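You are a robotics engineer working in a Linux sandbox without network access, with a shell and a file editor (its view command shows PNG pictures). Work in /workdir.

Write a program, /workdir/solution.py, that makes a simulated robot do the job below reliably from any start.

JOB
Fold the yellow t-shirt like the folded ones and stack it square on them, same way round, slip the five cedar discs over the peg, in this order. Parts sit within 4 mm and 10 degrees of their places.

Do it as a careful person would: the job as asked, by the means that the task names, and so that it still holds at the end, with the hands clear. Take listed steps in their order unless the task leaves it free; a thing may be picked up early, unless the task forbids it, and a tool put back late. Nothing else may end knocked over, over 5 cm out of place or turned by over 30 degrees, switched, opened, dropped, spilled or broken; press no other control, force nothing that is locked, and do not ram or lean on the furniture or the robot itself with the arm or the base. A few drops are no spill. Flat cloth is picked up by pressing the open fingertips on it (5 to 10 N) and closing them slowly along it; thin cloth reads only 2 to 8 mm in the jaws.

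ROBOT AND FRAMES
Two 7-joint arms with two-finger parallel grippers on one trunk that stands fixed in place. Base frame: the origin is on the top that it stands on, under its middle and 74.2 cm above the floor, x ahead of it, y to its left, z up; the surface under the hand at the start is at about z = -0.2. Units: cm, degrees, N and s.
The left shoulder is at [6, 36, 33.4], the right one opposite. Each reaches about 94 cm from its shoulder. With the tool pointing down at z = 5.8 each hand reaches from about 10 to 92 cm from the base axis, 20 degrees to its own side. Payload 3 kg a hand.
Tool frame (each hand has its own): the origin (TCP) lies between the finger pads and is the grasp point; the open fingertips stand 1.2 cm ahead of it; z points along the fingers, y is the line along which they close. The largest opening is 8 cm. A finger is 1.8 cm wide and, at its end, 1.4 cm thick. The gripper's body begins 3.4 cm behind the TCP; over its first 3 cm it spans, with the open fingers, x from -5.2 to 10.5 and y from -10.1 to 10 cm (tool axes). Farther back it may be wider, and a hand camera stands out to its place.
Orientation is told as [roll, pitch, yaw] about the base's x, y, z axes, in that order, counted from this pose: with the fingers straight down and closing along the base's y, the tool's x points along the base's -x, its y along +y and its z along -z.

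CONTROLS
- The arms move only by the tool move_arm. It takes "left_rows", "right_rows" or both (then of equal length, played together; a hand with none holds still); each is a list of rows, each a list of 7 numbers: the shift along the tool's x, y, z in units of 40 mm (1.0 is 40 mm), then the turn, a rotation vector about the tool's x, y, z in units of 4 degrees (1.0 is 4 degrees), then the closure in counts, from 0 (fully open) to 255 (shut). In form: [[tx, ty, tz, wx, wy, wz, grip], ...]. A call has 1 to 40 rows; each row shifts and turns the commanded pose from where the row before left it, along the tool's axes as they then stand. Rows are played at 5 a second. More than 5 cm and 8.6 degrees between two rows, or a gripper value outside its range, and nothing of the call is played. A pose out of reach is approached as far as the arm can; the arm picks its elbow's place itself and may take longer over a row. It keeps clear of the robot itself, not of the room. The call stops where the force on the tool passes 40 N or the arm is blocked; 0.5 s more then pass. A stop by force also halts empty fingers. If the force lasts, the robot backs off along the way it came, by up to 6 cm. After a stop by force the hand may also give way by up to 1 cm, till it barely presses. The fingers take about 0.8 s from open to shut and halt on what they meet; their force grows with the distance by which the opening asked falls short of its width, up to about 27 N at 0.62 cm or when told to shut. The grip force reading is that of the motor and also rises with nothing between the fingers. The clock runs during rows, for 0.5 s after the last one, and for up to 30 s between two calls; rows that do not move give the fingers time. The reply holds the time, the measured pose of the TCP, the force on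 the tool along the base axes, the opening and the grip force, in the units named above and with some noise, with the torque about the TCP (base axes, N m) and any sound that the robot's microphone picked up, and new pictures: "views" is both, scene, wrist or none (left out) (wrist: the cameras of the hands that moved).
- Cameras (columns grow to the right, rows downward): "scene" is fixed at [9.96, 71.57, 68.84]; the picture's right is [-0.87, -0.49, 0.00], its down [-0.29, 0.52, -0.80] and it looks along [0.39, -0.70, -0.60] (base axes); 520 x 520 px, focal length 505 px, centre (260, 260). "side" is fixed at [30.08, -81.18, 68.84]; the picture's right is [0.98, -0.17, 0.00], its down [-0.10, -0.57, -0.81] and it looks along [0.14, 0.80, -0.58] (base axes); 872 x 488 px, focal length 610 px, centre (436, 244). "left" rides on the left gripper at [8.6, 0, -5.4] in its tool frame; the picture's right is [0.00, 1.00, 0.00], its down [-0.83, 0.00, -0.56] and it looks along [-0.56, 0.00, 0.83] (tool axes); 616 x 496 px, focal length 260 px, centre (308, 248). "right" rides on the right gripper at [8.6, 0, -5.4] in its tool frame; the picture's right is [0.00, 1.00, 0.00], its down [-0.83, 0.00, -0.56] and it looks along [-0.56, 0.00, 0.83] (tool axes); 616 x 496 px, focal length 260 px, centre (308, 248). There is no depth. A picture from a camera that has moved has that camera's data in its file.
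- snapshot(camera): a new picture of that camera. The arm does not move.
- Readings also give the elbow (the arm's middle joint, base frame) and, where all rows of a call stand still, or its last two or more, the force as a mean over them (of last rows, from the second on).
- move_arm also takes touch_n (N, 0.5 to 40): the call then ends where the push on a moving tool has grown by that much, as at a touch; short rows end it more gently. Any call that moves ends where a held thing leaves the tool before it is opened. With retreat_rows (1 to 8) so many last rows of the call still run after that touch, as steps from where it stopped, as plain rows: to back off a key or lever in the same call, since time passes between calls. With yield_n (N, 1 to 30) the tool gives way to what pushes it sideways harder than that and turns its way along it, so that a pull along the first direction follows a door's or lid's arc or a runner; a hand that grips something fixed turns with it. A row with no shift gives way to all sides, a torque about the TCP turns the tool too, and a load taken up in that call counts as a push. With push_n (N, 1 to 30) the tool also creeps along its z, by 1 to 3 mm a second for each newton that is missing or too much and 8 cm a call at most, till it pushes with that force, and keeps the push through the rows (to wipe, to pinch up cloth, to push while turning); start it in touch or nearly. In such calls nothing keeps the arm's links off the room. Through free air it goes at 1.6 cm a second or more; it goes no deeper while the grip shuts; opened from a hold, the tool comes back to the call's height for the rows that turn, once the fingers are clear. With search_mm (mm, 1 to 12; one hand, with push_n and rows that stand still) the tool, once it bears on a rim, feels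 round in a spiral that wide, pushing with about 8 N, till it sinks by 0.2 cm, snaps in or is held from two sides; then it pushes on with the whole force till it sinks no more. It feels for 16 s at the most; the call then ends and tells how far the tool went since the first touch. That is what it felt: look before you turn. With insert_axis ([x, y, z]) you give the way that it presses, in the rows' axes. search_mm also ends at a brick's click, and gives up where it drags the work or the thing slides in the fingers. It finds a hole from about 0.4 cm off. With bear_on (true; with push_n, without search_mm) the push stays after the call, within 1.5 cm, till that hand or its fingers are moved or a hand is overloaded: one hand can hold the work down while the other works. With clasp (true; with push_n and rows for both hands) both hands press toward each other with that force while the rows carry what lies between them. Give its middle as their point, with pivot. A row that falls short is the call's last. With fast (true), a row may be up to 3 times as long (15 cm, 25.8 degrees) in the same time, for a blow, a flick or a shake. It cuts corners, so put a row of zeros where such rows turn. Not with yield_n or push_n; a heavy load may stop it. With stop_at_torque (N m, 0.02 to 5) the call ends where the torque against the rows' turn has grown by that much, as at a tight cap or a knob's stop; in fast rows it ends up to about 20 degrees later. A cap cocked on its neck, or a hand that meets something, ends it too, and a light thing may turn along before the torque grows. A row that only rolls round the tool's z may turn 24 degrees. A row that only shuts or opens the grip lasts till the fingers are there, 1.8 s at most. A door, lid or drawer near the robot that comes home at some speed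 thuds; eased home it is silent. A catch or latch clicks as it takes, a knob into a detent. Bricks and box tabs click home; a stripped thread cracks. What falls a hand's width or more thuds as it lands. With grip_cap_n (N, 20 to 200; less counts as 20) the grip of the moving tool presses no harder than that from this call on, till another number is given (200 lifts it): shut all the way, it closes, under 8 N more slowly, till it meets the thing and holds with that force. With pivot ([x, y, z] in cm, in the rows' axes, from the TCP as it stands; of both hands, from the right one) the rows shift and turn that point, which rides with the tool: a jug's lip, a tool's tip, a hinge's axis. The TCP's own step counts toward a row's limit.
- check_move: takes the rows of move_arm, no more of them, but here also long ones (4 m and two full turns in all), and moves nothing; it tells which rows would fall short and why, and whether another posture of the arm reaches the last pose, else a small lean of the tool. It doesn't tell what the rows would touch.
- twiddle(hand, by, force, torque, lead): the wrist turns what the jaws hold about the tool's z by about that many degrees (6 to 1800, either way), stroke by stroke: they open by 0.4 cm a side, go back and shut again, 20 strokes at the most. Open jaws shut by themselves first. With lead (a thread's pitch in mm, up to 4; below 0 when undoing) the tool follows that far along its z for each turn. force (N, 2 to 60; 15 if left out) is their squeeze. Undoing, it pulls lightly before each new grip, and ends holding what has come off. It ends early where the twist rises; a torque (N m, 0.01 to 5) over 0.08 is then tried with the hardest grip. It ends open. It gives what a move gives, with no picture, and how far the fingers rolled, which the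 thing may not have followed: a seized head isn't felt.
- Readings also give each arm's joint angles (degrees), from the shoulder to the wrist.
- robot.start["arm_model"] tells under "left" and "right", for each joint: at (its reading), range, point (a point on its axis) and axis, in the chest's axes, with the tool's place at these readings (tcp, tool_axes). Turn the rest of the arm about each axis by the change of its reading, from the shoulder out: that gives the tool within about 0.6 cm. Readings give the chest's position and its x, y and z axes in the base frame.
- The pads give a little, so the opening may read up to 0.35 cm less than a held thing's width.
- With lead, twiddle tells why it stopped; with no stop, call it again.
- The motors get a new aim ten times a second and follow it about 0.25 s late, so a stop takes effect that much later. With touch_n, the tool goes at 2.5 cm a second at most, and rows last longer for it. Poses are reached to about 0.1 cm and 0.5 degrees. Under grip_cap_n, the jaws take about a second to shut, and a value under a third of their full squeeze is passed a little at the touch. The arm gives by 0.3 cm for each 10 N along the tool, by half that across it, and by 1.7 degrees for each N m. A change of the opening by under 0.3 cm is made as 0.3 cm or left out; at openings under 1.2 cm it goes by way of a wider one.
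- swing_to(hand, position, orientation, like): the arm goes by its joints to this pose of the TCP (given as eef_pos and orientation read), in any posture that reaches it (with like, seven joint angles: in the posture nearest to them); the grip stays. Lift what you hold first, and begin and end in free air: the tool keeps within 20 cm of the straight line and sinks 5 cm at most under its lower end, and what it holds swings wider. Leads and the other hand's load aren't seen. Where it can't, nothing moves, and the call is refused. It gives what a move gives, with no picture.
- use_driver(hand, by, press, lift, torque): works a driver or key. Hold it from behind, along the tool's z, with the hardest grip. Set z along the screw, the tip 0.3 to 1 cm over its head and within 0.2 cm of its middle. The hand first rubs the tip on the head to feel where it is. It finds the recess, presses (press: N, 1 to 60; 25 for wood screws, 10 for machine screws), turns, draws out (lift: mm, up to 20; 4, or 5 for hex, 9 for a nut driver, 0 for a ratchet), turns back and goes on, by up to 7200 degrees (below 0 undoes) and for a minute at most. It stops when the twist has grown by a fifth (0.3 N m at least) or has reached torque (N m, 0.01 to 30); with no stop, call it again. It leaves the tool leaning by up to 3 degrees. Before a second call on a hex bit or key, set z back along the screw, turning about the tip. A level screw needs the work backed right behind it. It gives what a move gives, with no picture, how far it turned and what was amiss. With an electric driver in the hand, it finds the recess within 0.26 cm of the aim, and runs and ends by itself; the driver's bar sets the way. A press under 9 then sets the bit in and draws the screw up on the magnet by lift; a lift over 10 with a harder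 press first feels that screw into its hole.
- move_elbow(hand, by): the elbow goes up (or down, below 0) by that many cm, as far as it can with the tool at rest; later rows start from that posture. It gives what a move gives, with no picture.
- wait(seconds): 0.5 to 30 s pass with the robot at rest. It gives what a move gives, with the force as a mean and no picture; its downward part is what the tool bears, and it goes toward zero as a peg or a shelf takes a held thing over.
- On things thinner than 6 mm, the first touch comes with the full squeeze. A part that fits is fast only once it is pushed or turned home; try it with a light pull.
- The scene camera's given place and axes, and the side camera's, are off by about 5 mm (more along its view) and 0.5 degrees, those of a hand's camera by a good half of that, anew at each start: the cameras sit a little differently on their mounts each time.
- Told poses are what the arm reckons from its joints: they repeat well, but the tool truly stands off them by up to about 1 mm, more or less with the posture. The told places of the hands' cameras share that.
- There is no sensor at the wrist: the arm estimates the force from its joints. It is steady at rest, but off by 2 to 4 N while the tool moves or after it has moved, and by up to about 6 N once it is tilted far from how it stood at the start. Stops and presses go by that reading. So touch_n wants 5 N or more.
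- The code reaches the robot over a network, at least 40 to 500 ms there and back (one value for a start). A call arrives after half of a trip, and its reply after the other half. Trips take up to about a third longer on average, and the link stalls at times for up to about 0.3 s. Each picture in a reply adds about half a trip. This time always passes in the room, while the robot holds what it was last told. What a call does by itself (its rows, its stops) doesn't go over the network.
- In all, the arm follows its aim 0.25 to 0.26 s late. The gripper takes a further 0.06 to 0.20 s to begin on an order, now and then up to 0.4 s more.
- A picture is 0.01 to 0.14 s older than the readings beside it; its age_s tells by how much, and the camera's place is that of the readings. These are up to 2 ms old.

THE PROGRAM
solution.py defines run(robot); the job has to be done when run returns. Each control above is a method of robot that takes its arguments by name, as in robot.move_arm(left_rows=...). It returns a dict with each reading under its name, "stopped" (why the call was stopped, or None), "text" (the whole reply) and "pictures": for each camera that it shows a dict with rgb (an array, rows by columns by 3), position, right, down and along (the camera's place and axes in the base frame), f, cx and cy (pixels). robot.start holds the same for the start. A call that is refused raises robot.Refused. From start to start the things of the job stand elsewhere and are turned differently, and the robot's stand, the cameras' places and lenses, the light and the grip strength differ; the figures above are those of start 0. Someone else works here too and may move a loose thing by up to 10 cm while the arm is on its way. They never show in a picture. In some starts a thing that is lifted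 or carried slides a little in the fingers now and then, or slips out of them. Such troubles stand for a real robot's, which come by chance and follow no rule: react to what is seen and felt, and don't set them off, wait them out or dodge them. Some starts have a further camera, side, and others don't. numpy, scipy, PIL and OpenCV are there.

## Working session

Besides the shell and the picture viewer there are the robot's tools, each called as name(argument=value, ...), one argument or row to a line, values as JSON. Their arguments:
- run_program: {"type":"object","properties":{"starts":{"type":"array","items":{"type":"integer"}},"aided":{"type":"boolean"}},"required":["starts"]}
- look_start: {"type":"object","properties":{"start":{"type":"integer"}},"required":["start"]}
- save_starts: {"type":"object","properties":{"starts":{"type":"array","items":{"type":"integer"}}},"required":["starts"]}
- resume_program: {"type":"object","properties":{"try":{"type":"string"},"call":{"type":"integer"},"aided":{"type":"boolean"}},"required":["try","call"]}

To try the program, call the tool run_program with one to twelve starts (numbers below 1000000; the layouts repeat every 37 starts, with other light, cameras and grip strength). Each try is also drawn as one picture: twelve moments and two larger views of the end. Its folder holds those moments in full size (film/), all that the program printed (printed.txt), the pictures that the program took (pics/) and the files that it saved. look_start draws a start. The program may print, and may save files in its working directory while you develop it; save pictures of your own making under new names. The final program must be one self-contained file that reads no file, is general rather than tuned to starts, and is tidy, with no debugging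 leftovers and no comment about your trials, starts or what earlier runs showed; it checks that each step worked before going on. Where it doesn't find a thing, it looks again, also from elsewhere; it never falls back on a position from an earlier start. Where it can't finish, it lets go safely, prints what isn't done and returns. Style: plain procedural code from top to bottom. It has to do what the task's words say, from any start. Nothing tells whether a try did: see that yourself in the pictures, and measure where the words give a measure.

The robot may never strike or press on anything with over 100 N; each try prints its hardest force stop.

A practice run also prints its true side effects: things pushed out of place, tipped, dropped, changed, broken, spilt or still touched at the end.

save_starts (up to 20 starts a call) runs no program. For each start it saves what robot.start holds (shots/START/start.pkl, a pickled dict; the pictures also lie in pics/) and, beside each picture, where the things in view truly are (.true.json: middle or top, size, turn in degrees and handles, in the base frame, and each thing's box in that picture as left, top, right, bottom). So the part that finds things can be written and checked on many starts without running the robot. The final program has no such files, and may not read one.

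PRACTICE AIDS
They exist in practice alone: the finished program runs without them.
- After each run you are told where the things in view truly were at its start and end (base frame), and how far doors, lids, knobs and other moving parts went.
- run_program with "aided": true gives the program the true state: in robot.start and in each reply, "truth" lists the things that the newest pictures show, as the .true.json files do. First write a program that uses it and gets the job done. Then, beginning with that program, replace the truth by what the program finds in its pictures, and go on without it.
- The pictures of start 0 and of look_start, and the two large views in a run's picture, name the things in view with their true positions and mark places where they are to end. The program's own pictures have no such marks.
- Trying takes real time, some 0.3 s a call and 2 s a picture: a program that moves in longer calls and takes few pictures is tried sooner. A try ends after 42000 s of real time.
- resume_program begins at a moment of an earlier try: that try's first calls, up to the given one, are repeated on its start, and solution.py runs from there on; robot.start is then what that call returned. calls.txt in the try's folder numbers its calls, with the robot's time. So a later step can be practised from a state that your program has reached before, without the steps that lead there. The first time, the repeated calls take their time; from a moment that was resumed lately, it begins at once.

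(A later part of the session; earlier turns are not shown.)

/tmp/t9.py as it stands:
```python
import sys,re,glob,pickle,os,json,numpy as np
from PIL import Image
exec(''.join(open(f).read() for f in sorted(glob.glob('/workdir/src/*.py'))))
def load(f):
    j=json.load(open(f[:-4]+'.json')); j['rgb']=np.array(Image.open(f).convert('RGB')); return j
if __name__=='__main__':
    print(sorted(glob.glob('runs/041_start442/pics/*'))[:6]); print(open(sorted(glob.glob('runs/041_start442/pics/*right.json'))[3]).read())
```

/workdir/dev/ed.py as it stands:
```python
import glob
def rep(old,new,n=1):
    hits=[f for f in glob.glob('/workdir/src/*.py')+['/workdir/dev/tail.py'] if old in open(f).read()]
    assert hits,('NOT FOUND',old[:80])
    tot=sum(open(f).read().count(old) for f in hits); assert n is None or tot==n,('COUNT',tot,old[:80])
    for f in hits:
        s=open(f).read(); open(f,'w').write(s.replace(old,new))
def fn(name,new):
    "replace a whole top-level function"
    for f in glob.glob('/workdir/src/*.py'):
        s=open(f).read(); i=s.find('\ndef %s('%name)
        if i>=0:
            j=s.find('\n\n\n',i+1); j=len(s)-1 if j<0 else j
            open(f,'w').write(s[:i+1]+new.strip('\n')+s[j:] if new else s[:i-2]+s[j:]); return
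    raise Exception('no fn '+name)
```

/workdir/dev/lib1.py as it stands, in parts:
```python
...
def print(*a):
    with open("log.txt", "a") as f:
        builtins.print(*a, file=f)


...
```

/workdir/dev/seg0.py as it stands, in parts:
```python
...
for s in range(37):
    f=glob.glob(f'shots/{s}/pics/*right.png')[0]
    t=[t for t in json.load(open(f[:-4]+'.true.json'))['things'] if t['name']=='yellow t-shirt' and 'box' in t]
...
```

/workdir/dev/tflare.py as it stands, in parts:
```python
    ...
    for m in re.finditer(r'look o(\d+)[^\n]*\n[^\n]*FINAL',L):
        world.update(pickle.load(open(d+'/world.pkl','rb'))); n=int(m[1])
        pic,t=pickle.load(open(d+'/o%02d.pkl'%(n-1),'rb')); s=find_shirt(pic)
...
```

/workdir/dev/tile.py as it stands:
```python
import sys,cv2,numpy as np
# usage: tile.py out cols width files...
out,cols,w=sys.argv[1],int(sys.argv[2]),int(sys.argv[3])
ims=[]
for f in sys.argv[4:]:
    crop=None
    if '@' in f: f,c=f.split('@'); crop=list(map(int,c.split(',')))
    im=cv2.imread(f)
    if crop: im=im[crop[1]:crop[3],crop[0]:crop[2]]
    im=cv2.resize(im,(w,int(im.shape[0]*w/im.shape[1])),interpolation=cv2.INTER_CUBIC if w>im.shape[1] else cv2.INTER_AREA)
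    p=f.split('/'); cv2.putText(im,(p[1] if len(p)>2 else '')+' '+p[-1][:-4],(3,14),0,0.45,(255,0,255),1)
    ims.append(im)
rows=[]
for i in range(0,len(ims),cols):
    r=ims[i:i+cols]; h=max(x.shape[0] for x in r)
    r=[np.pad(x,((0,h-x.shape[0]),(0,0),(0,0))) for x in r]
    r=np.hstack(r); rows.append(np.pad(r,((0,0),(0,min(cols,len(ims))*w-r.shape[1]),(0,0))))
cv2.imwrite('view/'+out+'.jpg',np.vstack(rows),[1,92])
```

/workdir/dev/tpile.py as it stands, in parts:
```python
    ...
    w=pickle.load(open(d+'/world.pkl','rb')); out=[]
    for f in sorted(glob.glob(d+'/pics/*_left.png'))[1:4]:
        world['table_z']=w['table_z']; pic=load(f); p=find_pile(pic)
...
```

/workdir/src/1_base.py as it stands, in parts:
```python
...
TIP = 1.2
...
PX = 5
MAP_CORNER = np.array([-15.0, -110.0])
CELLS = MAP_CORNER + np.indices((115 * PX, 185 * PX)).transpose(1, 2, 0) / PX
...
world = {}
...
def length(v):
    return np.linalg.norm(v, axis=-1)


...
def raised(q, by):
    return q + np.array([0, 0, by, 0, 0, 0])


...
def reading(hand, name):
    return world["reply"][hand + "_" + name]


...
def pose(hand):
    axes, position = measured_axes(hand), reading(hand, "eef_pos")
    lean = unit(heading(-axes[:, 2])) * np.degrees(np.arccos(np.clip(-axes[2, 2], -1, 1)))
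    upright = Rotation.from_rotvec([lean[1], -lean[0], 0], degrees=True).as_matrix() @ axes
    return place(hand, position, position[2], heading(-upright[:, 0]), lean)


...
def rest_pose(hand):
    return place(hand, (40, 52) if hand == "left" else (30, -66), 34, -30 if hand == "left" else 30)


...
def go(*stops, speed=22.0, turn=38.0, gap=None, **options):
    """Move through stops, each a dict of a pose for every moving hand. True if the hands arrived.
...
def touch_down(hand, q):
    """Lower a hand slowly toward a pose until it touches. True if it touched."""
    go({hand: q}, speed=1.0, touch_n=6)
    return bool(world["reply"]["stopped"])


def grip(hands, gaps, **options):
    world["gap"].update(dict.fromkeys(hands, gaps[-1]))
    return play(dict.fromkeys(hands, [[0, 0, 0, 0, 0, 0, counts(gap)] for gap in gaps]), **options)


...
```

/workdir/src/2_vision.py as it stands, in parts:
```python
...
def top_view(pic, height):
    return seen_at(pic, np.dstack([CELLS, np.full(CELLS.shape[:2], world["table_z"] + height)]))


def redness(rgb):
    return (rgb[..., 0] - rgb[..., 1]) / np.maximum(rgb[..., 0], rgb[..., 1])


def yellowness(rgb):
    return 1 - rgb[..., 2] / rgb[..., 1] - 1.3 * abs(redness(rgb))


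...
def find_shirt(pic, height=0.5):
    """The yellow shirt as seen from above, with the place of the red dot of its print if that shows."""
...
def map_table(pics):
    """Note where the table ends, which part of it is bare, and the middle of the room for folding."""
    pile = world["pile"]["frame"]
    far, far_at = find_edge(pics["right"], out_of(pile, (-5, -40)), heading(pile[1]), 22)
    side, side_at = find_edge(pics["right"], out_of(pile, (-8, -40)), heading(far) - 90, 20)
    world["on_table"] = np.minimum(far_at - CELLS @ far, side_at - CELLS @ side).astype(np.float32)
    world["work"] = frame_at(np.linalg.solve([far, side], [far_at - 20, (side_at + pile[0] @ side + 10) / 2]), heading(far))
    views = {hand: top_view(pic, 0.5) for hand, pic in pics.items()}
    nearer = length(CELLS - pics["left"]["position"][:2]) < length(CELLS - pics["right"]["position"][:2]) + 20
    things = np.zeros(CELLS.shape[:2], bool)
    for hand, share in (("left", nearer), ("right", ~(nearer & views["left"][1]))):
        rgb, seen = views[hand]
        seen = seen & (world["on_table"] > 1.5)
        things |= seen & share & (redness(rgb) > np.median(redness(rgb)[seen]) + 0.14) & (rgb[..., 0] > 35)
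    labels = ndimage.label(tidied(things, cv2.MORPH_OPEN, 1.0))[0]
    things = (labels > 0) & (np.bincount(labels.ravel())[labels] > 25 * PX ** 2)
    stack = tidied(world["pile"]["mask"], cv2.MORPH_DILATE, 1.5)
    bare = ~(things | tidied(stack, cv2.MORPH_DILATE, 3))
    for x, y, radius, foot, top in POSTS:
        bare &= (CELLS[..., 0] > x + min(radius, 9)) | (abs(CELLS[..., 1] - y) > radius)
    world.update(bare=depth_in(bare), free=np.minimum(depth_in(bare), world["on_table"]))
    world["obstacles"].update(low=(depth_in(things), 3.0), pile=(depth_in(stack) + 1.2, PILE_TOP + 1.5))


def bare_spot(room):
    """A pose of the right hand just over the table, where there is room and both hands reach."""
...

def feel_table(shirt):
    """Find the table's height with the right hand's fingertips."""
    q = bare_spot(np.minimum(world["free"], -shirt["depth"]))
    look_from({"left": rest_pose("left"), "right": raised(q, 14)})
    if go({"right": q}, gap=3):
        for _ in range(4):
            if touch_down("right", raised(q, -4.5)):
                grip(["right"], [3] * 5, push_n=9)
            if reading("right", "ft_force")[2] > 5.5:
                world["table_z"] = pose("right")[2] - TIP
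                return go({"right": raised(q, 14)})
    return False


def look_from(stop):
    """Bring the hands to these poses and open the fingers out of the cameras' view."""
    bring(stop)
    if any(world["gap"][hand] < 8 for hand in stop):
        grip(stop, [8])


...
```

```bash
cd /workdir; cat > /tmp/t30.py <<'EOF'
import sys; sys.path.insert(0,'/tmp')
from t9 import *
import t9
ims=[]
runs=sorted(glob.glob(sys.argv[1]))
for r in runs:
    if not os.path.exists(r+'/world.pkl'): continue
    w=pickle.load(open(r+'/world.pkl','rb'))
    fs=sorted(glob.glob(r+'/pics/*.png'))
    fr=[f for f in fs if f.endswith('right.png') and '000_' not in f][0]
    fl=[f for f in fs if f.endswith('left.png') and f<fr][-1]
    pics={'left':load(fl),'right':load(fr)}
    for p in pics.values():
        for k in ('position','right','down','along'): p[k]=np.array(p[k])
    world.clear(); world.update(table_z=0.0,obstacles={},pile=w['pile'],peg=w['peg'])
    map_table(pics)
    shirt=find_shirt(pics['right'])
    q=bare_spot(np.minimum(world["free"], -shirt["depth"]))
    world['table_z']=w['table_z']; map_table(pics)
    q2=bare_spot(world['free'])
    rgb=top_view(pics['left'],0.5)[0].clip(0,255).astype(np.uint8)[...,::-1].copy()
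    cs=cv2.findContours((world['free']>0).astype(np.uint8),cv2.RETR_LIST,cv2.CHAIN_APPROX_NONE)[0]
    cv2.drawContours(rgb,cs,-1,(0,255,0),1)
    for qq,c in ((q,(255,0,0)),(q2,(0,0,255))):
        cv2.circle(rgb,tuple(((qq[:2]-MAP_CORNER)*PX)[::-1].astype(int).tolist()),5,c,-1)
    c=((w['peg'][:2]-MAP_CORNER)*PX).astype(int)
    im=cv2.copyMakeBorder(rgb,300,300,300,300,0)[c[0]+300-150:c[0]+300+200,c[1]+300-260:c[1]+300+190][::-1,::-1].copy()
    im=cv2.resize(im,(300,233),interpolation=cv2.INTER_AREA)
    cv2.putText(im,r[-3:],(2,14),0,0.5,(255,0,255),1); ims.append(im)
while len(ims)%6: ims.append(0*ims[0])
cv2.imwrite('view/maps.jpg',np.vstack([np.hstack(ims[i:i+6]) for i in range(0,len(ims),6)]))
print(len(ims))
EOF
python3 /tmp/t30.py 'runs/04[125]_*'
```

```text
36
```

View /workdir/view/maps.jpg

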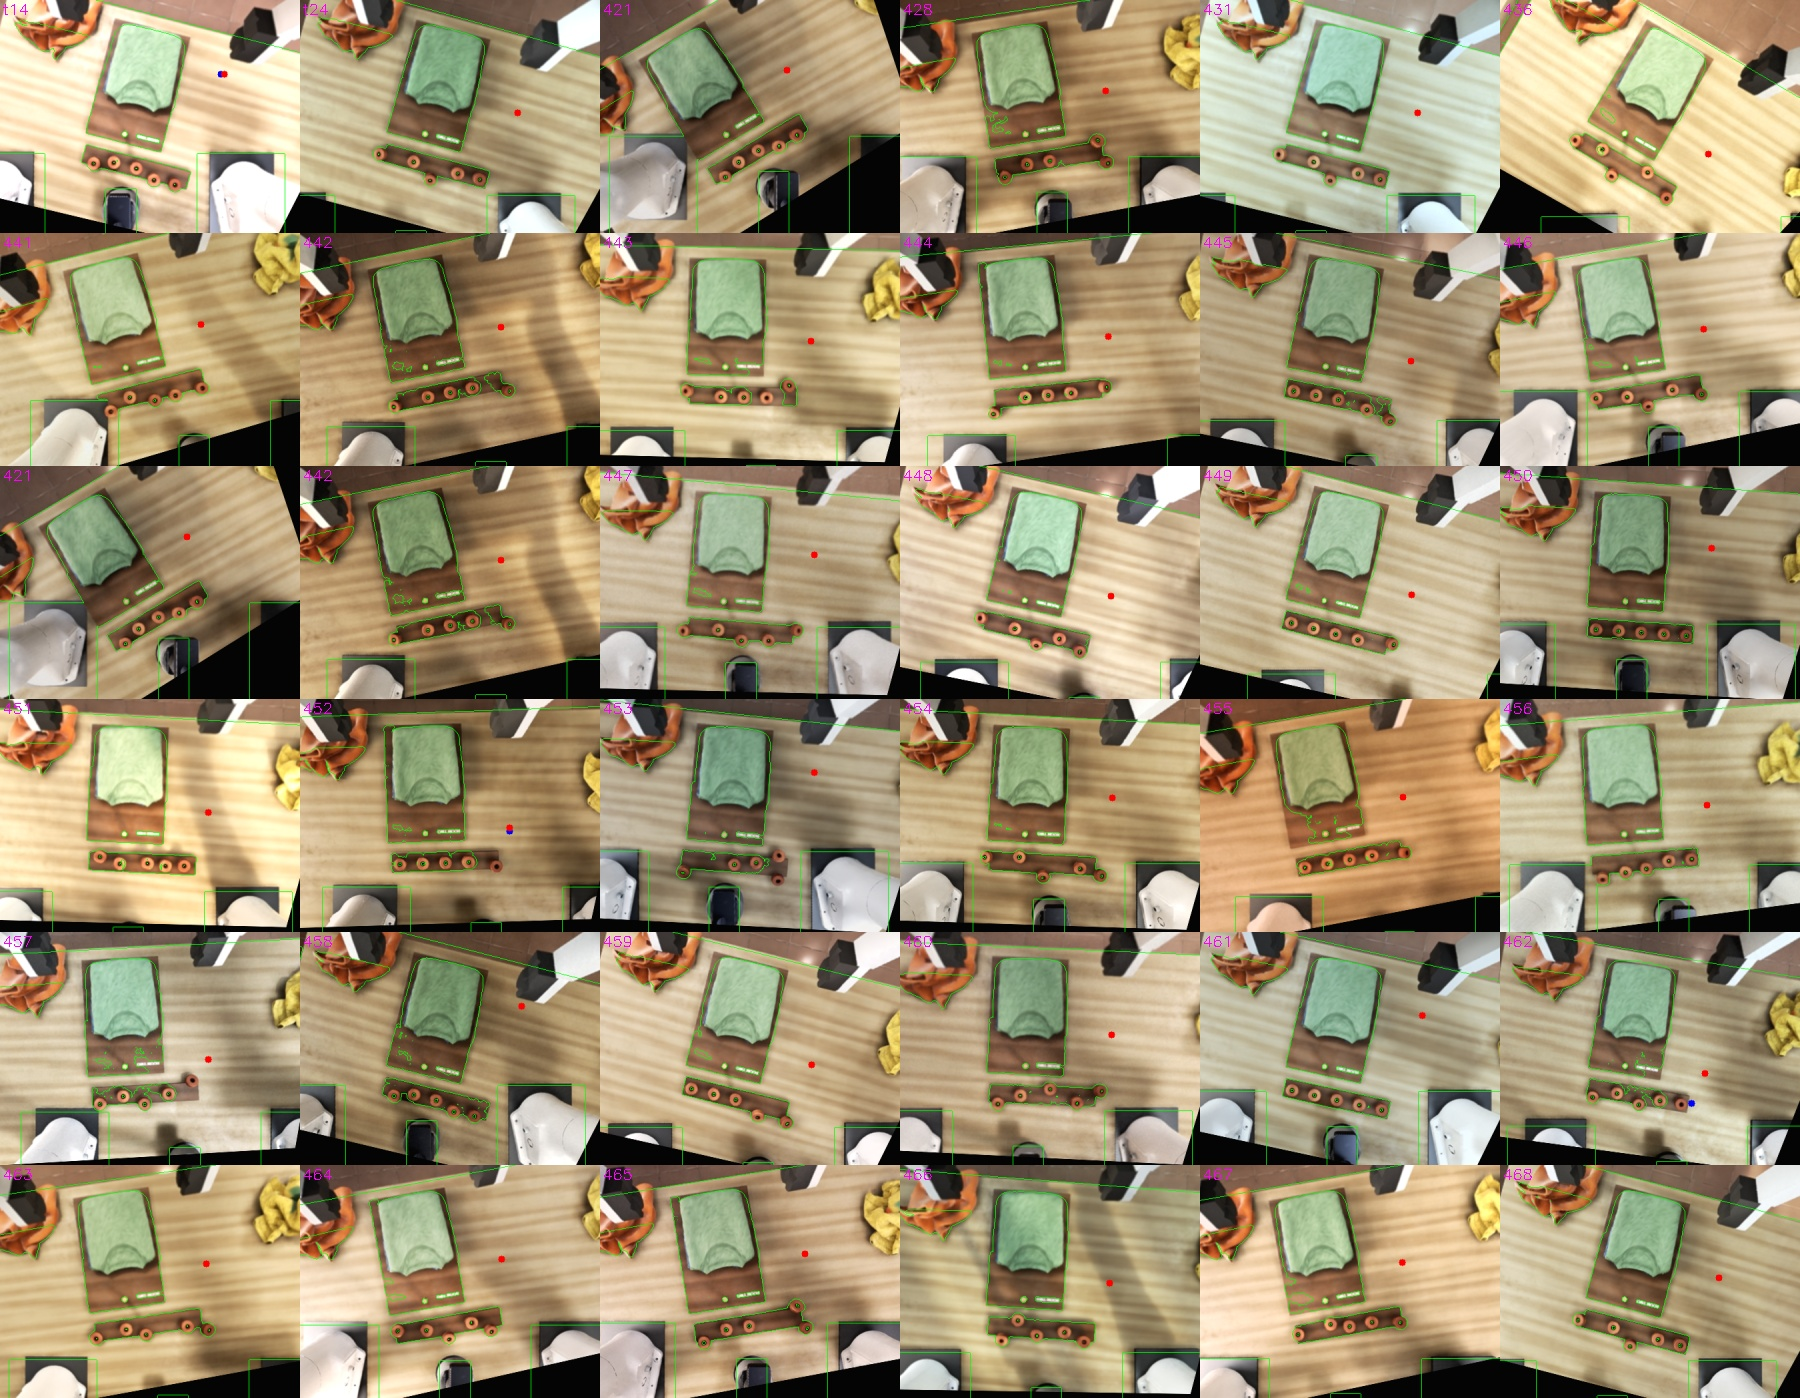

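```bash
cd /workdir; cat > /tmp/t31.py <<'EOF'
import sys; sys.path.insert(0,'/tmp')
from t9 import *
rows=[]
for r in sys.argv[1:]:
    r=glob.glob('runs/04[25]_start'+r)[0]
    w=pickle.load(open(r+'/world.pkl','rb'))
    fs=sorted(glob.glob(r+'/pics/*.png'))
    fr=[f for f in fs if f.endswith('right.png') and '000_' not in f][0]
    fl=[f for f in fs if f.endswith('left.png') and f<fr][-1]
    p=load(fl)
    world.clear(); world.update(table_z=0.0)
    rgb,seen=top_view(p,0.5); seen&=w['on_table']>1.5
    c=((w['peg'][:2]-MAP_CORNER)*PX).astype(int)
    def crop(a): return cv2.resize(cv2.copyMakeBorder(a,300,300,300,300,0)[c[0]+300-150:c[0]+300+200,c[1]+300-260:c[1]+300+190][::-1,::-1].copy(),(360,280),interpolation=cv2.INTER_AREA)
    row=[crop(rgb.clip(0,255).astype(np.uint8)[...,::-1])]
    for k in (0,0.35,0.7):
        f=redness(rgb)+k*rgb[...,2]/rgb[...,1]
        f=f-np.median(f[seen])
        print(r[-3:],k,np.round(np.percentile(f[seen&(CELLS[...,1]<w['peg'][1]-28)&(CELLS[...,0]>25)&(yellowness(rgb)<0.3)],[50,90,99,99.9]),2),'board',np.round(np.median(f[abs(length(CELLS-w['peg'][:2])-2.5)<.5]),2))
        row.append(crop(cv2.applyColorMap((f/0.28*255*seen).clip(0,255).astype(np.uint8),cv2.COLORMAP_JET)))
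    rows.append(np.hstack(row))
cv2.imwrite('view/maps2.jpg',np.vstack(rows))
EOF
python3 /tmp/t31.py 452 453 455 457 462 458
```

```text
452 0 [0.03 0.06 0.12 0.42] board 0.18
452 0.35 [0.01 0.04 0.06 0.31] board 0.15
452 0.7 [-0.01  0.01  0.02  0.22] board 0.12
453 0 [0.01 0.04 0.08 0.25] board 0.17
453 0.35 [0.   0.02 0.04 0.12] board 0.16
453 0.7 [-0.02 -0.01  0.01  0.02] board 0.13
455 0 [0.   0.04 0.08 0.12] board 0.15
455 0.35 [-0.    0.02  0.04  0.05] board 0.14
455 0.7 [-0.01 -0.    0.01  0.02] board 0.11
457 0 [0.01 0.05 0.07 0.15] board 0.16
457 0.35 [-0.    0.02  0.04  0.05] board 0.15
457 0.7 [-0.01  0.01  0.02  0.03] board 0.13
462 0 [0.01 0.05 0.1  0.36] board 0.17
462 0.35 [0.01 0.04 0.05 0.22] board 0.16
462 0.7 [-0.01  0.02  0.03  0.07] board 0.14
458 0 [0.01 0.05 0.1  0.17] board 0.17
458 0.35 [0.   0.03 0.05 0.06] board 0.15
458 0.7 [-0.02  0.    0.02  0.02] board 0.12
```

View /workdir/view/maps2.jpg

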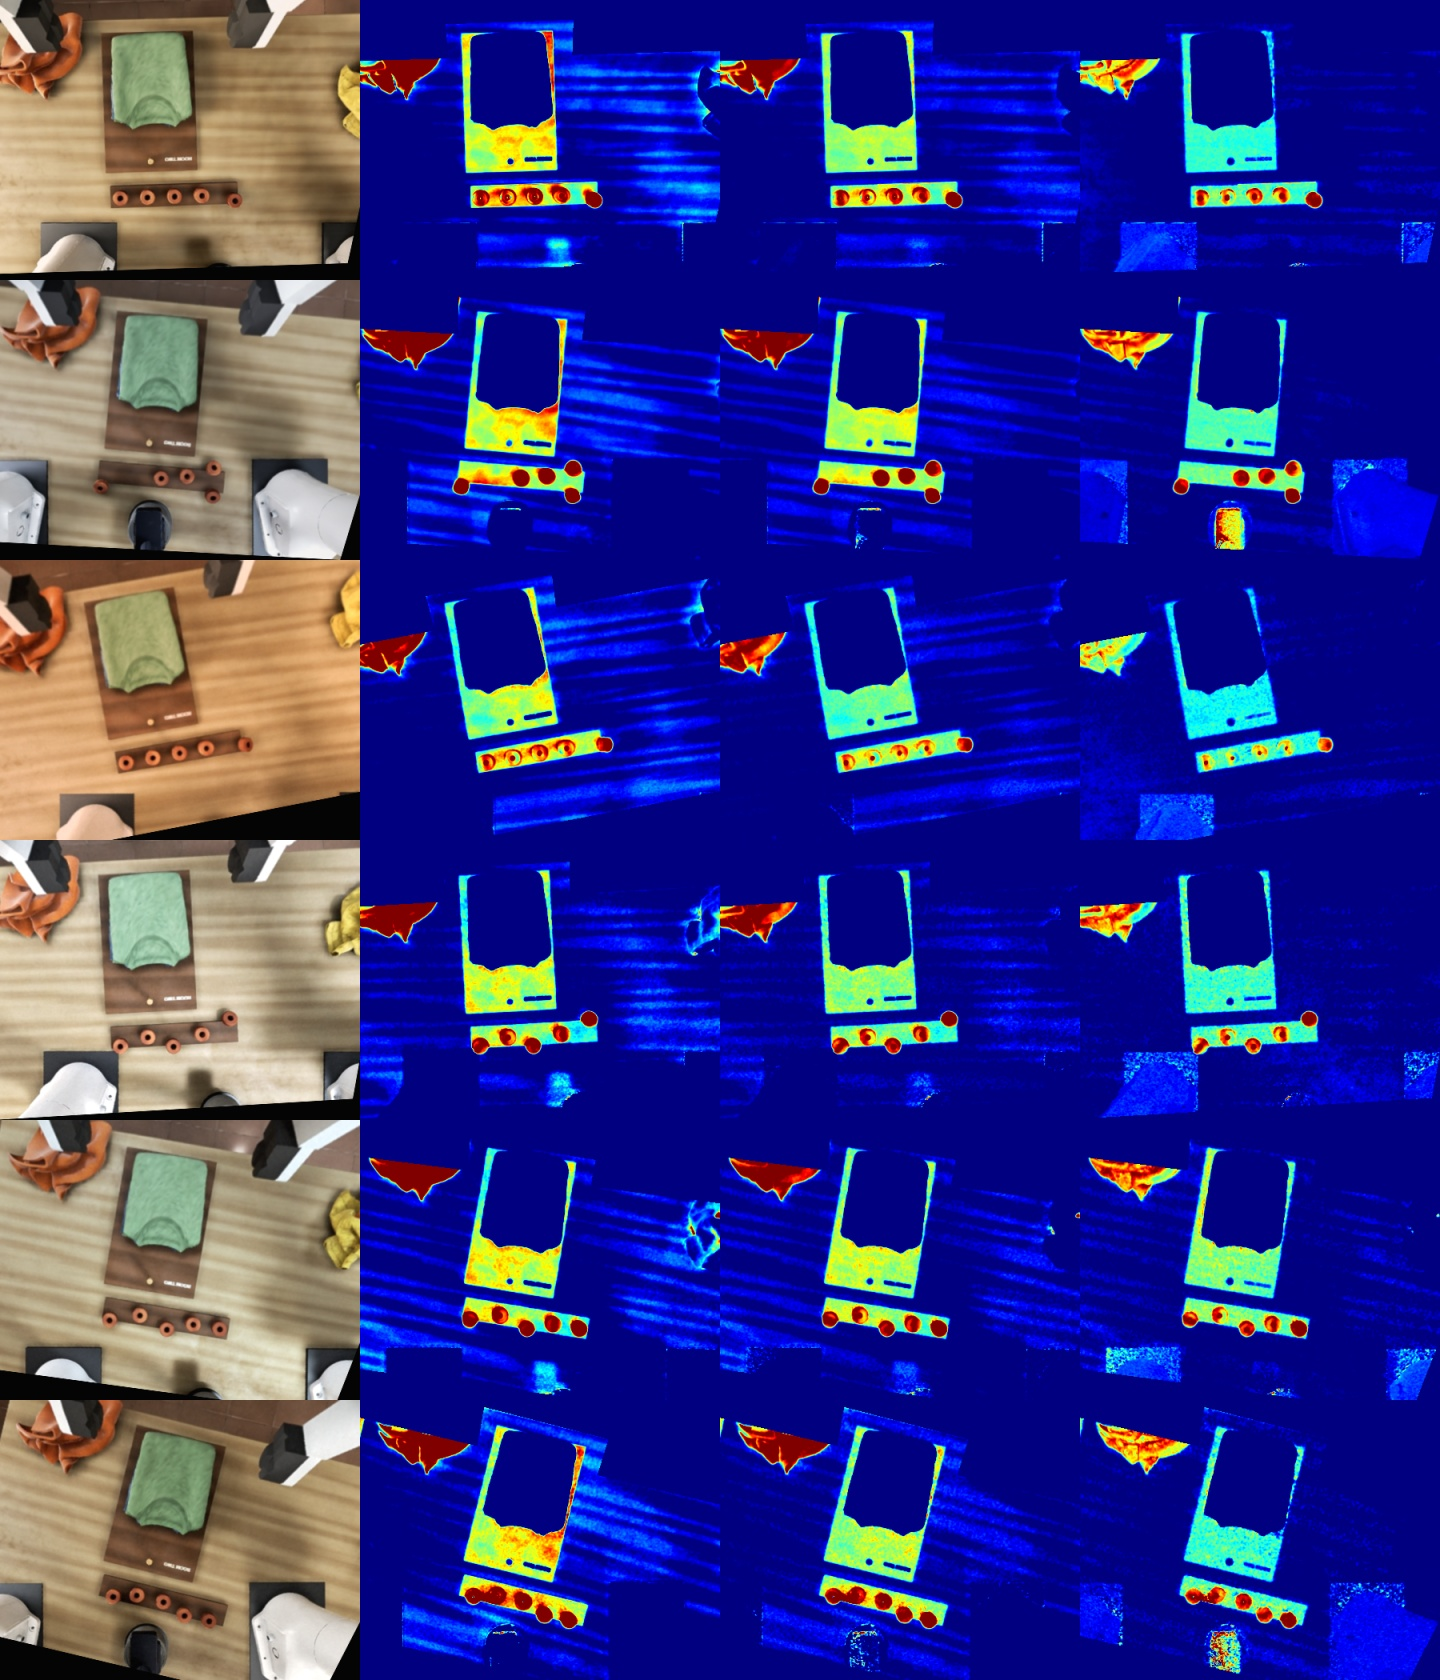

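```bash
cd /workdir; cat > /tmp/e.py <<'EOF'
exec(open('dev/ed.py').read())
rep('''        seen = seen & (world["on_table"] > 1.5)
        things |= seen & share & (redness(rgb) > np.median(redness(rgb)[seen]) + 0.14) & (rgb[..., 0] > 35)
''','''        seen, brown = seen & (world["on_table"] > 1.5), redness(rgb) + rgb[..., 2] / rgb[..., 1] / 2
        things |= seen & share & (brown > np.median(brown[seen]) + 0.08) & (rgb[..., 0] > 35)
''')
fn('feel_table','''def feel_height(q):
    """The height of what the right hand's fingertips meet under a pose, or nan."""
    look_from({"left": rest_pose("left"), "right": raised(q, 14)})
    for _ in range(4 * go({"right": q}, gap=3)):
        if touch_down("right", raised(q, -4.5)):
            grip(["right"], [3] * 5, push_n=9)
        if reading("right", "ft_force")[2] > 5.5:
            return pose("right")[2] - TIP
    return np.nan


def feel_table(shirt):
    """Find the table's height by touch. It counts once two spots agree."""
    room, heights = np.minimum(world["free"], -shirt["depth"]), []
    for _ in range(4):
        q = bare_spot(room)
        room = np.where(length(CELLS - q[:2]) < 8, 0, room)
        heights.append(feel_height(q))
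        for earlier in heights[:-1]:
            if abs(earlier - heights[-1]) < 0.3:
                world["table_z"] = earlier
                return True
    return False
''')
EOF
python3 /tmp/e.py; python3 /tmp/t30.py 'runs/04[125]_*'; grep -n "feel_table\|touch" dev/tail.py | head; python3 dev/lg.py 045 458 468 466
```

```text
36
87:        log("   remark:", extra, [reading(h, "finger_gap") for h in HANDS], [np.round(reading(h, "joint angles")).astype(int).tolist() for h in HANDS if " hand out" in r["text"] or r["stopped"] and "touch_n" not in k])
92:    if not out and "touch_n" not in k:
94:    if k.get("touch_n") == 5:
181:after("touch_down")(lambda out, h, by: log("   touch", out, "z %.2f" % (pose(h)[2] - world["table_z"]), np.round(pose(h)[:2], 2).tolist(), reading(h, "ft_force"), reading(h, "finger_gap")))
== 458 
o03 sleeves+1L c3 (75>82) r-33 REF 
o04 e0.23/0 diagonal-1R c18 (48>90) r-32 Rbent0.6@2 
o05 e0.32/-1 sleeves+1L c3 (59>81) r-33 
o06 e0.30/0 diagonal+1L c12 (111>87) r-31 
o07 e0.21/1 sleeves+1L c3 (126>83) r-33 
o08 e0.30/0 diagonal-1R c28 (47>93) r-33 Rbent0.9@2 
o09 e0.25/1 edge-1R c53 (142>78) r31 arms1.3@6 Rtip0.9@14 
o10 e0.84/1 sleeves+1L c8 (60>81) r-33 Ltip1.3@2 
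o11 e0.59/0 diagonal-1R c27 (96>93) r-33 Lhand1.2@14 
o12 e1.21/0 sleeves+1L c3 (94>82) r-33 
o13 e1.20/0 sleeves+1L c3 (83>84) r-33 
o14 e1.18/0 
o15 e1.19/-1 sleeves+1L c4 (90>80) r-33 
o16 e0.26/1 edge-1R c40 (127>82) r31 Rtip0.9@14 
o17 e0.78/1 sleeves+1L c8 (62>80) r-30 
o18 e0.33/0 diagonal-1R c6 (106>90) r-32 
o19 e1.19/-1 sleeves+1L c4 (92>83) r-33 
o20 e0.25/1 edge-1R c39 (129>82) r31 Rtip0.9@14 
o21 e0.49/1 edge+1R c71 (80>73) r-35 Rbent0.3@2 
o22 e0.29/1 crease-1R c140 (68>76) r29 Ltip0.9@14 Rtip0.9@14 
o23 fold c10 (75>75) r-14 Lhand1.3@12 
o24 STRIP True [16.6, 44.9] widths [16.4, 16.3, 16.0, 16.1, 16.0] dot [0.1, 10.3] fold c20 (165>76) r20 arms0.3@4 REF 
o25 FINAL fault 1.2 at [-0.8, 0.3] 5.0 size [22.7, 18.3] fill 0.90 None None
== 468 
o01 {stopped in row 13 (right hand): the force on the t} 
o04 sleeves+1L c10 (97>90) r-33 Ltip0.9@14 REF {l:the robot's body} 
o05 e0.95/-1 sleeves+1L c13 (49>84) r-32 Ltip0.9@14 
o06 e0.29/0 diagonal+1R c7 (46>100) r-30 arms1.3@15 {stopped in row 8 (right hand): the held thing left} 
o07 CUT 
o08 REF {l:the other arm} MISS[(l,3.25,18.8)] 
o09 CUT 
o11 CUT 
o12 REF 
o13 CUT 
o15 CUT 
o19 MISS[(r,4.61,1.2)] 
o21 sleeves+1L c3 (94>91) r-33 {l:the robot's body} 
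o22 e0.41/-1 sleeves+1L c6 (92>91) r-33 {l:the robot's body} 
o23 e0.20/-1 diagonal-1L c13 (91>90) r-32 arms1.3@2 
o24 CUT 
o25 e0.24/0 diagonal-1L c12 (92>83) r-33 Lhand1.3@14 Rbent0.8@2 {stopped in row 8 (right hand): the force on the to} 
o26 e0.17/-1 sleeves-1L c8 (119>91) r-33 Ltip0.9@14 {l:the robot's body} 
o27 e0.41/0 diagonal+1R c1 (56>96) r-33 
o28 e0.28/1 edge+1R c6 (137>89) r-41 Ltip1.2@14 
o29 e0.33/1 crease-1R c90 (94>75) r33 Llim1.2@16 Lhand1.3@14 Rlim1.1@10 Ltip0.9@14 
o30 fold c8 (74>74) r-15 Rbent1.3@2 
o31 STRIP True [17.4, 44.8] widths [16.8, 16.7, 16.8, 16.7, 16.3] dot [0.1, 9.9] fold c16 (164>76) r21 arms0.4@4 REF 
o32 FINAL fault 1.8 at [-1.6, 0.4] 2.5 size [23.4, 19.0] fill 0.87 None None
== 466 
o03 e1.58/0 sleeves+1L c1 (81>93) r-33 
o04 e0.24/1 diagonal-1R c6 (86>81) r32 
o05 e0.28/-1 edge-1L c7 (213>95) r-41 Rlim1.3@16 Rreach1.1@12 
o06 e0.35/1 crease+1L c61 (96>110) r34 Lhand0.4@14 arms1.2@7 Ltip0.9@14 
o07 fold c34 (109>109) r-14 Lhand-0.2@2 
o08 STRIP True [17.9, 45.6] widths [17.4, 17.4, 17.2, 16.9, 17.5] dot [1.4, 10.0] fold c4 (20>91) r21 Rbent1.3@2 
o09 FINAL fault 1.4 at [0.7, 0.3] 1.0 size [22.0, 20.4] fill 0.88 None None grip_centred False [8.0, 6.48]
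```

View /workdir/view/maps.jpg

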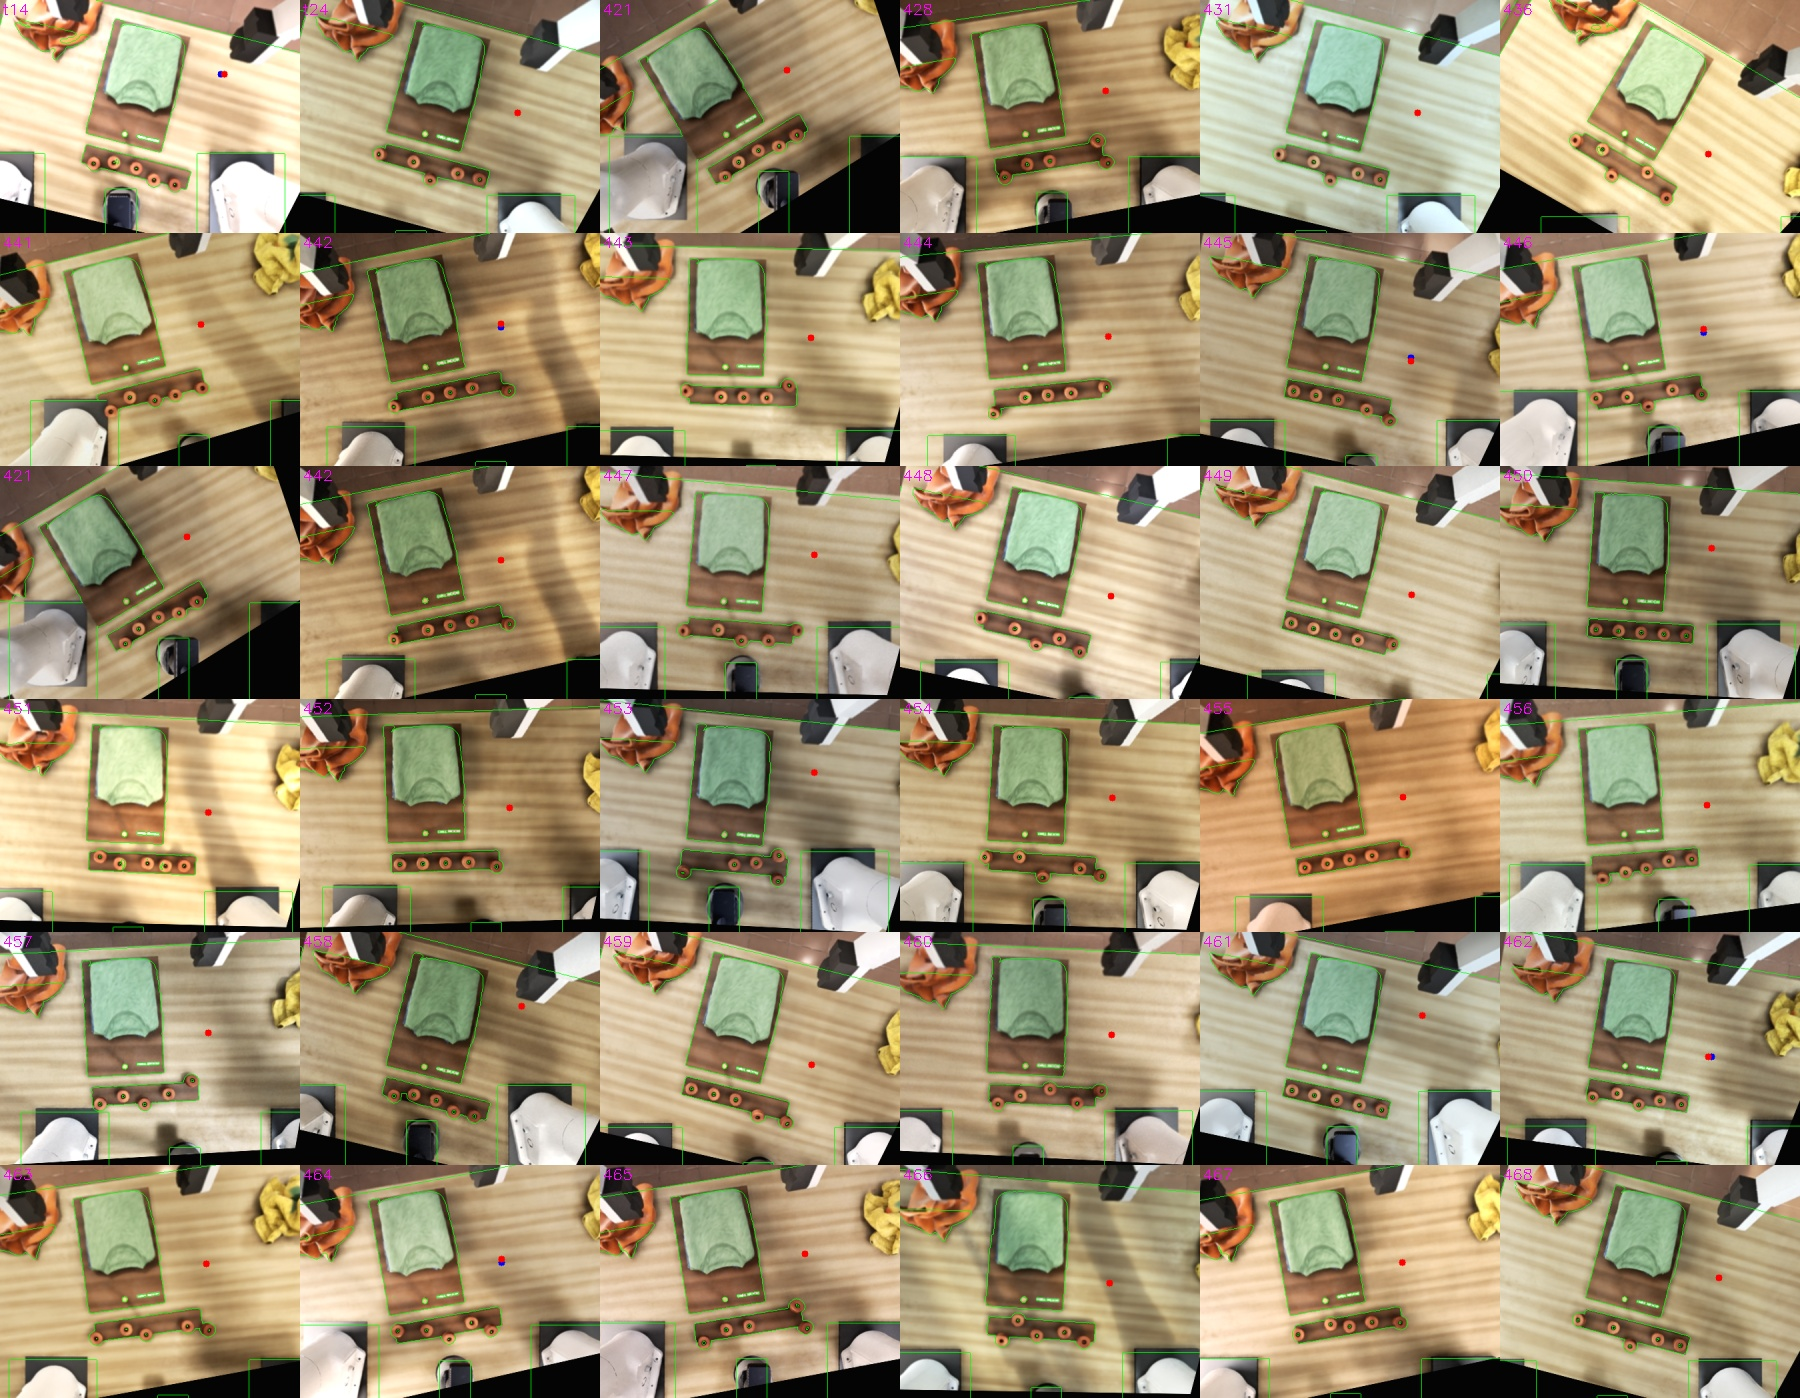

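```bash
cd /workdir; P=runs/045_start468; python3 dev/tile.py a468 5 360 $(for i in 03 04 05 06 07 08 09 10 11 12 13 14 15 16 17 18 19 20 21 22 23 24 25 26 27; do echo $P/o$i.png; done); sed -n 1,75p $P/log.txt | cut -c1-190
```

```text
[  8.0    6]    find_peg [34.04, -4.07, 9.6]
[  8.0    6] look o01 area 302 whole None
[ 19.2   13]    remark: ['stopped in row 13 (right hand): the force on the tool passed its limit at 40 N (the readings are from after the stop)'] [8.0, 3.04] []
[ 19.2   13]    touch True z 1.10 [39.95, -31.96] [-0.2, -0.5, -1.1] 3.04
[ 29.4   21] survey True z -0.11 [51.8, -9.4] -13.5 [22.1, 18.6] work [38.2, -49.7] -14.5 {'centre': None, 'yaw': None} None
[ 36.0   26] look o02 area 311 whole None
[ 66.2  225]    closed [0.34]
[ 66.2  225]    pinch True [('right', 0.34, 24.7, 1.3, 7.0)]
[ 77.1  384]    trail_out None
[ 83.7  389] look o03 area 555 whole None
[ 96.4  447]    closed [0.34]
[ 96.4  447]    pinch True [('right', 0.34, 25.1, 1.4, 6.5)]
[106.1  562]    trail_out None
[112.5  567] look o04 area 412 whole None
[112.5  619]  MOVE sleeves+1L cost 10 (97>90) run -33 Ltip0.9@14 [1, 20, 14, 11, -1, -5, -1, -14, 13, 15, 16, 20, 1, 0, -4, -3]
[146.7  639]    REFUSED [36.0, -42.8, 16.9] [0.0, -20.0, -83.6] it found no way there; nothing moved
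[146.7  639]    REFUSED [36.0, -42.8, 16.9] [0.0, -20.0, -83.6] it found no way there; nothing moved
[147.8  640]    REFUSED [36.0, -42.8, 16.9] [0.0, -20.0, -83.6] it found no way there; nothing moved
[160.4  711]    closed [0.27, 0.3]
[160.4  711]    pinch True [('left', 0.27, 16.7, 1.7, 7.2), ('right', 0.3, 21.2, 1.4, 5.0)]
[168.3  803]    stretched to 46.7 of 51.6 [[-0.7, -0.5, 0.3], [-0.4, 2.1, -1.6]]
[173.8  854]    remark: ["left hand short: row 2 (row 2: the arm would meet the robot's body; short by 0.8 cm and 0.0 degrees)"] [2.75, 2.78] [[69, 34, 10, 120, -41, 18, 10], [-82, 12, 2, 15
[174.5  855]    remark: ["left hand short: row 1 (row 1: the arm would meet the robot's body; short by 4.0 cm and 0.0 degrees)"] [2.75, 2.78] [[68, 33, 10, 120, -41, 18, 10], [-83, 5, 0, 152
[174.5  855]    GO FAILED {'left': ([14.5, -23.8, 9.7, -104.9, -9.3, 11.0], [15.6, -23.7, 5.9, -105.1, -9.2, 11.0], -1.1, [13.5, 13.0, 55.3]), 'right': ([14.9, -70.0, 9.7, 84.3, -19.5, -20.1
[185.3  866] look o05 area 818 whole None
[185.3  867]    fit 0.95 face -1
[185.3  884]  MOVE sleeves+1L cost 13 (49>84) run -32 Ltip0.9@14 [12, 20, 14, 13, 1, -4, 22, -19, 4, 20, 14, 17, 0, -2, -3, -5]
[220.4  979]    closed [0.32, 0.45]
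[220.4  979]    pinch True [('left', 0.32, 24.8, 1.7, 5.9), ('right', 0.45, 25.1, 1.4, 5.6)]
[226.5 1054]    stretched to 46.0 of 51.5 [[1.4, -1.0, -0.8], [0.5, 1.7, -2.0]]
[244.4 1137] look o06 area 987 whole None
[244.4 1137]    fit 0.29 face 0
[244.4 1167]  MOVE diagonal+1R cost 7 (46>100) run -30 arms1.3@15 [18, 20, 13, 9, -1, -2, 38, -1, -10, 20, 15, 13, 1, 0, 5, 0]
[294.5 1306]    closed [0.37, 0.64]
[295.6 1324]    pinch True [('left', 0.37, 25.1, 1.7, 6.6), ('right', 0.64, 6.3, 1.4, 8.8)]
[300.6 1388]    remark: ['stopped in row 8 (right hand): the held thing left the tool'] [0.35, 0.0] []
[300.6 1388]    stretched to 49.4 of 52.1 [[0.8, 0.1, -0.9], [-0.8, -0.3, -0.8]]
[314.5 1559]    trail_out None
[314.5 1559]    give_up_hold None
[322.4 1571] look o07 area 342 CUT None
[324.5 1573] look o08 area 322 whole None
[328.4 1575]    REFUSED [24.8, -32.0, 18.7] [0.0, 0.0, 138.4] it found no way there; nothing moved
[329.5 1576]    REFUSED [24.8, -32.0, 18.7] [0.0, 0.0, 138.4] it found no way there; nothing moved
[338.7 1582]    remark: ['left hand short: row 1 (row 1: the arm would meet the other arm; short by 3.5 cm and 0.0 degrees)'] [3.25, 8.0] [[25, 75, 83, 83, -74, 85, -115], [-51, -29, 0, 147,
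[339.4 1583]    remark: ['left hand short: row 1 (row 1: the arm would meet the other arm; short by 10.6 cm and 0.0 degrees)'] [3.25, 8.0] [[25, 75, 83, 83, -74, 85, -115], [-51, -29, 0, 147
[340.2 1583]    remark: ['left hand short: row 1 (row 1: the arm would meet the other arm; short by 14.1 cm and 0.0 degrees)'] [3.25, 8.0] [[25, 75, 83, 83, -74, 85, -115], [-51, -29, 0, 147
[340.2 1583]    GO FAILED {'left': ([24.8, -32.0, 4.7, -221.6, 0.0, 0.0], [24.9, -32.0, 18.7, -221.4, 0.1, 0.1], -0.3, [30.5, 15.6, 40.5])}
[340.2 1583]    pinch False [('left', 3.25, 0.1, 18.8, 0.1)]
[342.1 1585]    give_up_hold None
[349.5 1590] look o09 area 343 CUT None
[351.7 1592] look o10 area 322 whole None
[355.7 1597]    swung l [-7, 0, 7, 0, 0, 0, 0]  
[370.9 1789]    closed [0.7]
[372.0 1809]    pinch True [('left', 0.7, 4.0, 1.9, 6.4)]
[380.1 1926]    trail_out None
[388.4 1941] look o11 area 331 CUT None
[390.6 1943] look o12 area 309 whole None
[394.5 1946]    REFUSED [27.2, -31.4, 18.7] [0.0, 0.0, 125.2] it found no way there; nothing moved
[395.5 1947]    REFUSED [27.2, -31.4, 18.7] [0.0, 0.0, 125.2] it found no way there; nothing moved
[414.1 2101]    closed [0.66]
[415.3 2121]    pinch True [('left', 0.66, 4.3, 1.5, 6.3)]
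[430.2 2334]    trail_out None
[437.6 2358] look o13 area 301 CUT None
[439.9 2361] look o14 area 304 whole None
[443.9 2366]    swung l [-11, 0, 11, 0, 0, 0, 0]  
[454.4 2452]    closed [0.3]
[454.4 2452]    pinch True [('left', 0.3, 25.3, 1.4, 6.9)]
[465.0 2578]    trail_out None
[472.8 2591] look o15 area 309 CUT None
[475.3 2593] look o16 area 287 whole None
[486.7 2697]    closed [0.24]
[486.7 2697]    pinch True [('right', 0.24, 24.9, 1.8, 5.6)]
[496.6 2764]    trail_out None
[503.6 2769] look o17 area 355 whole None
[518.6 2840]    closed [0.26]
```

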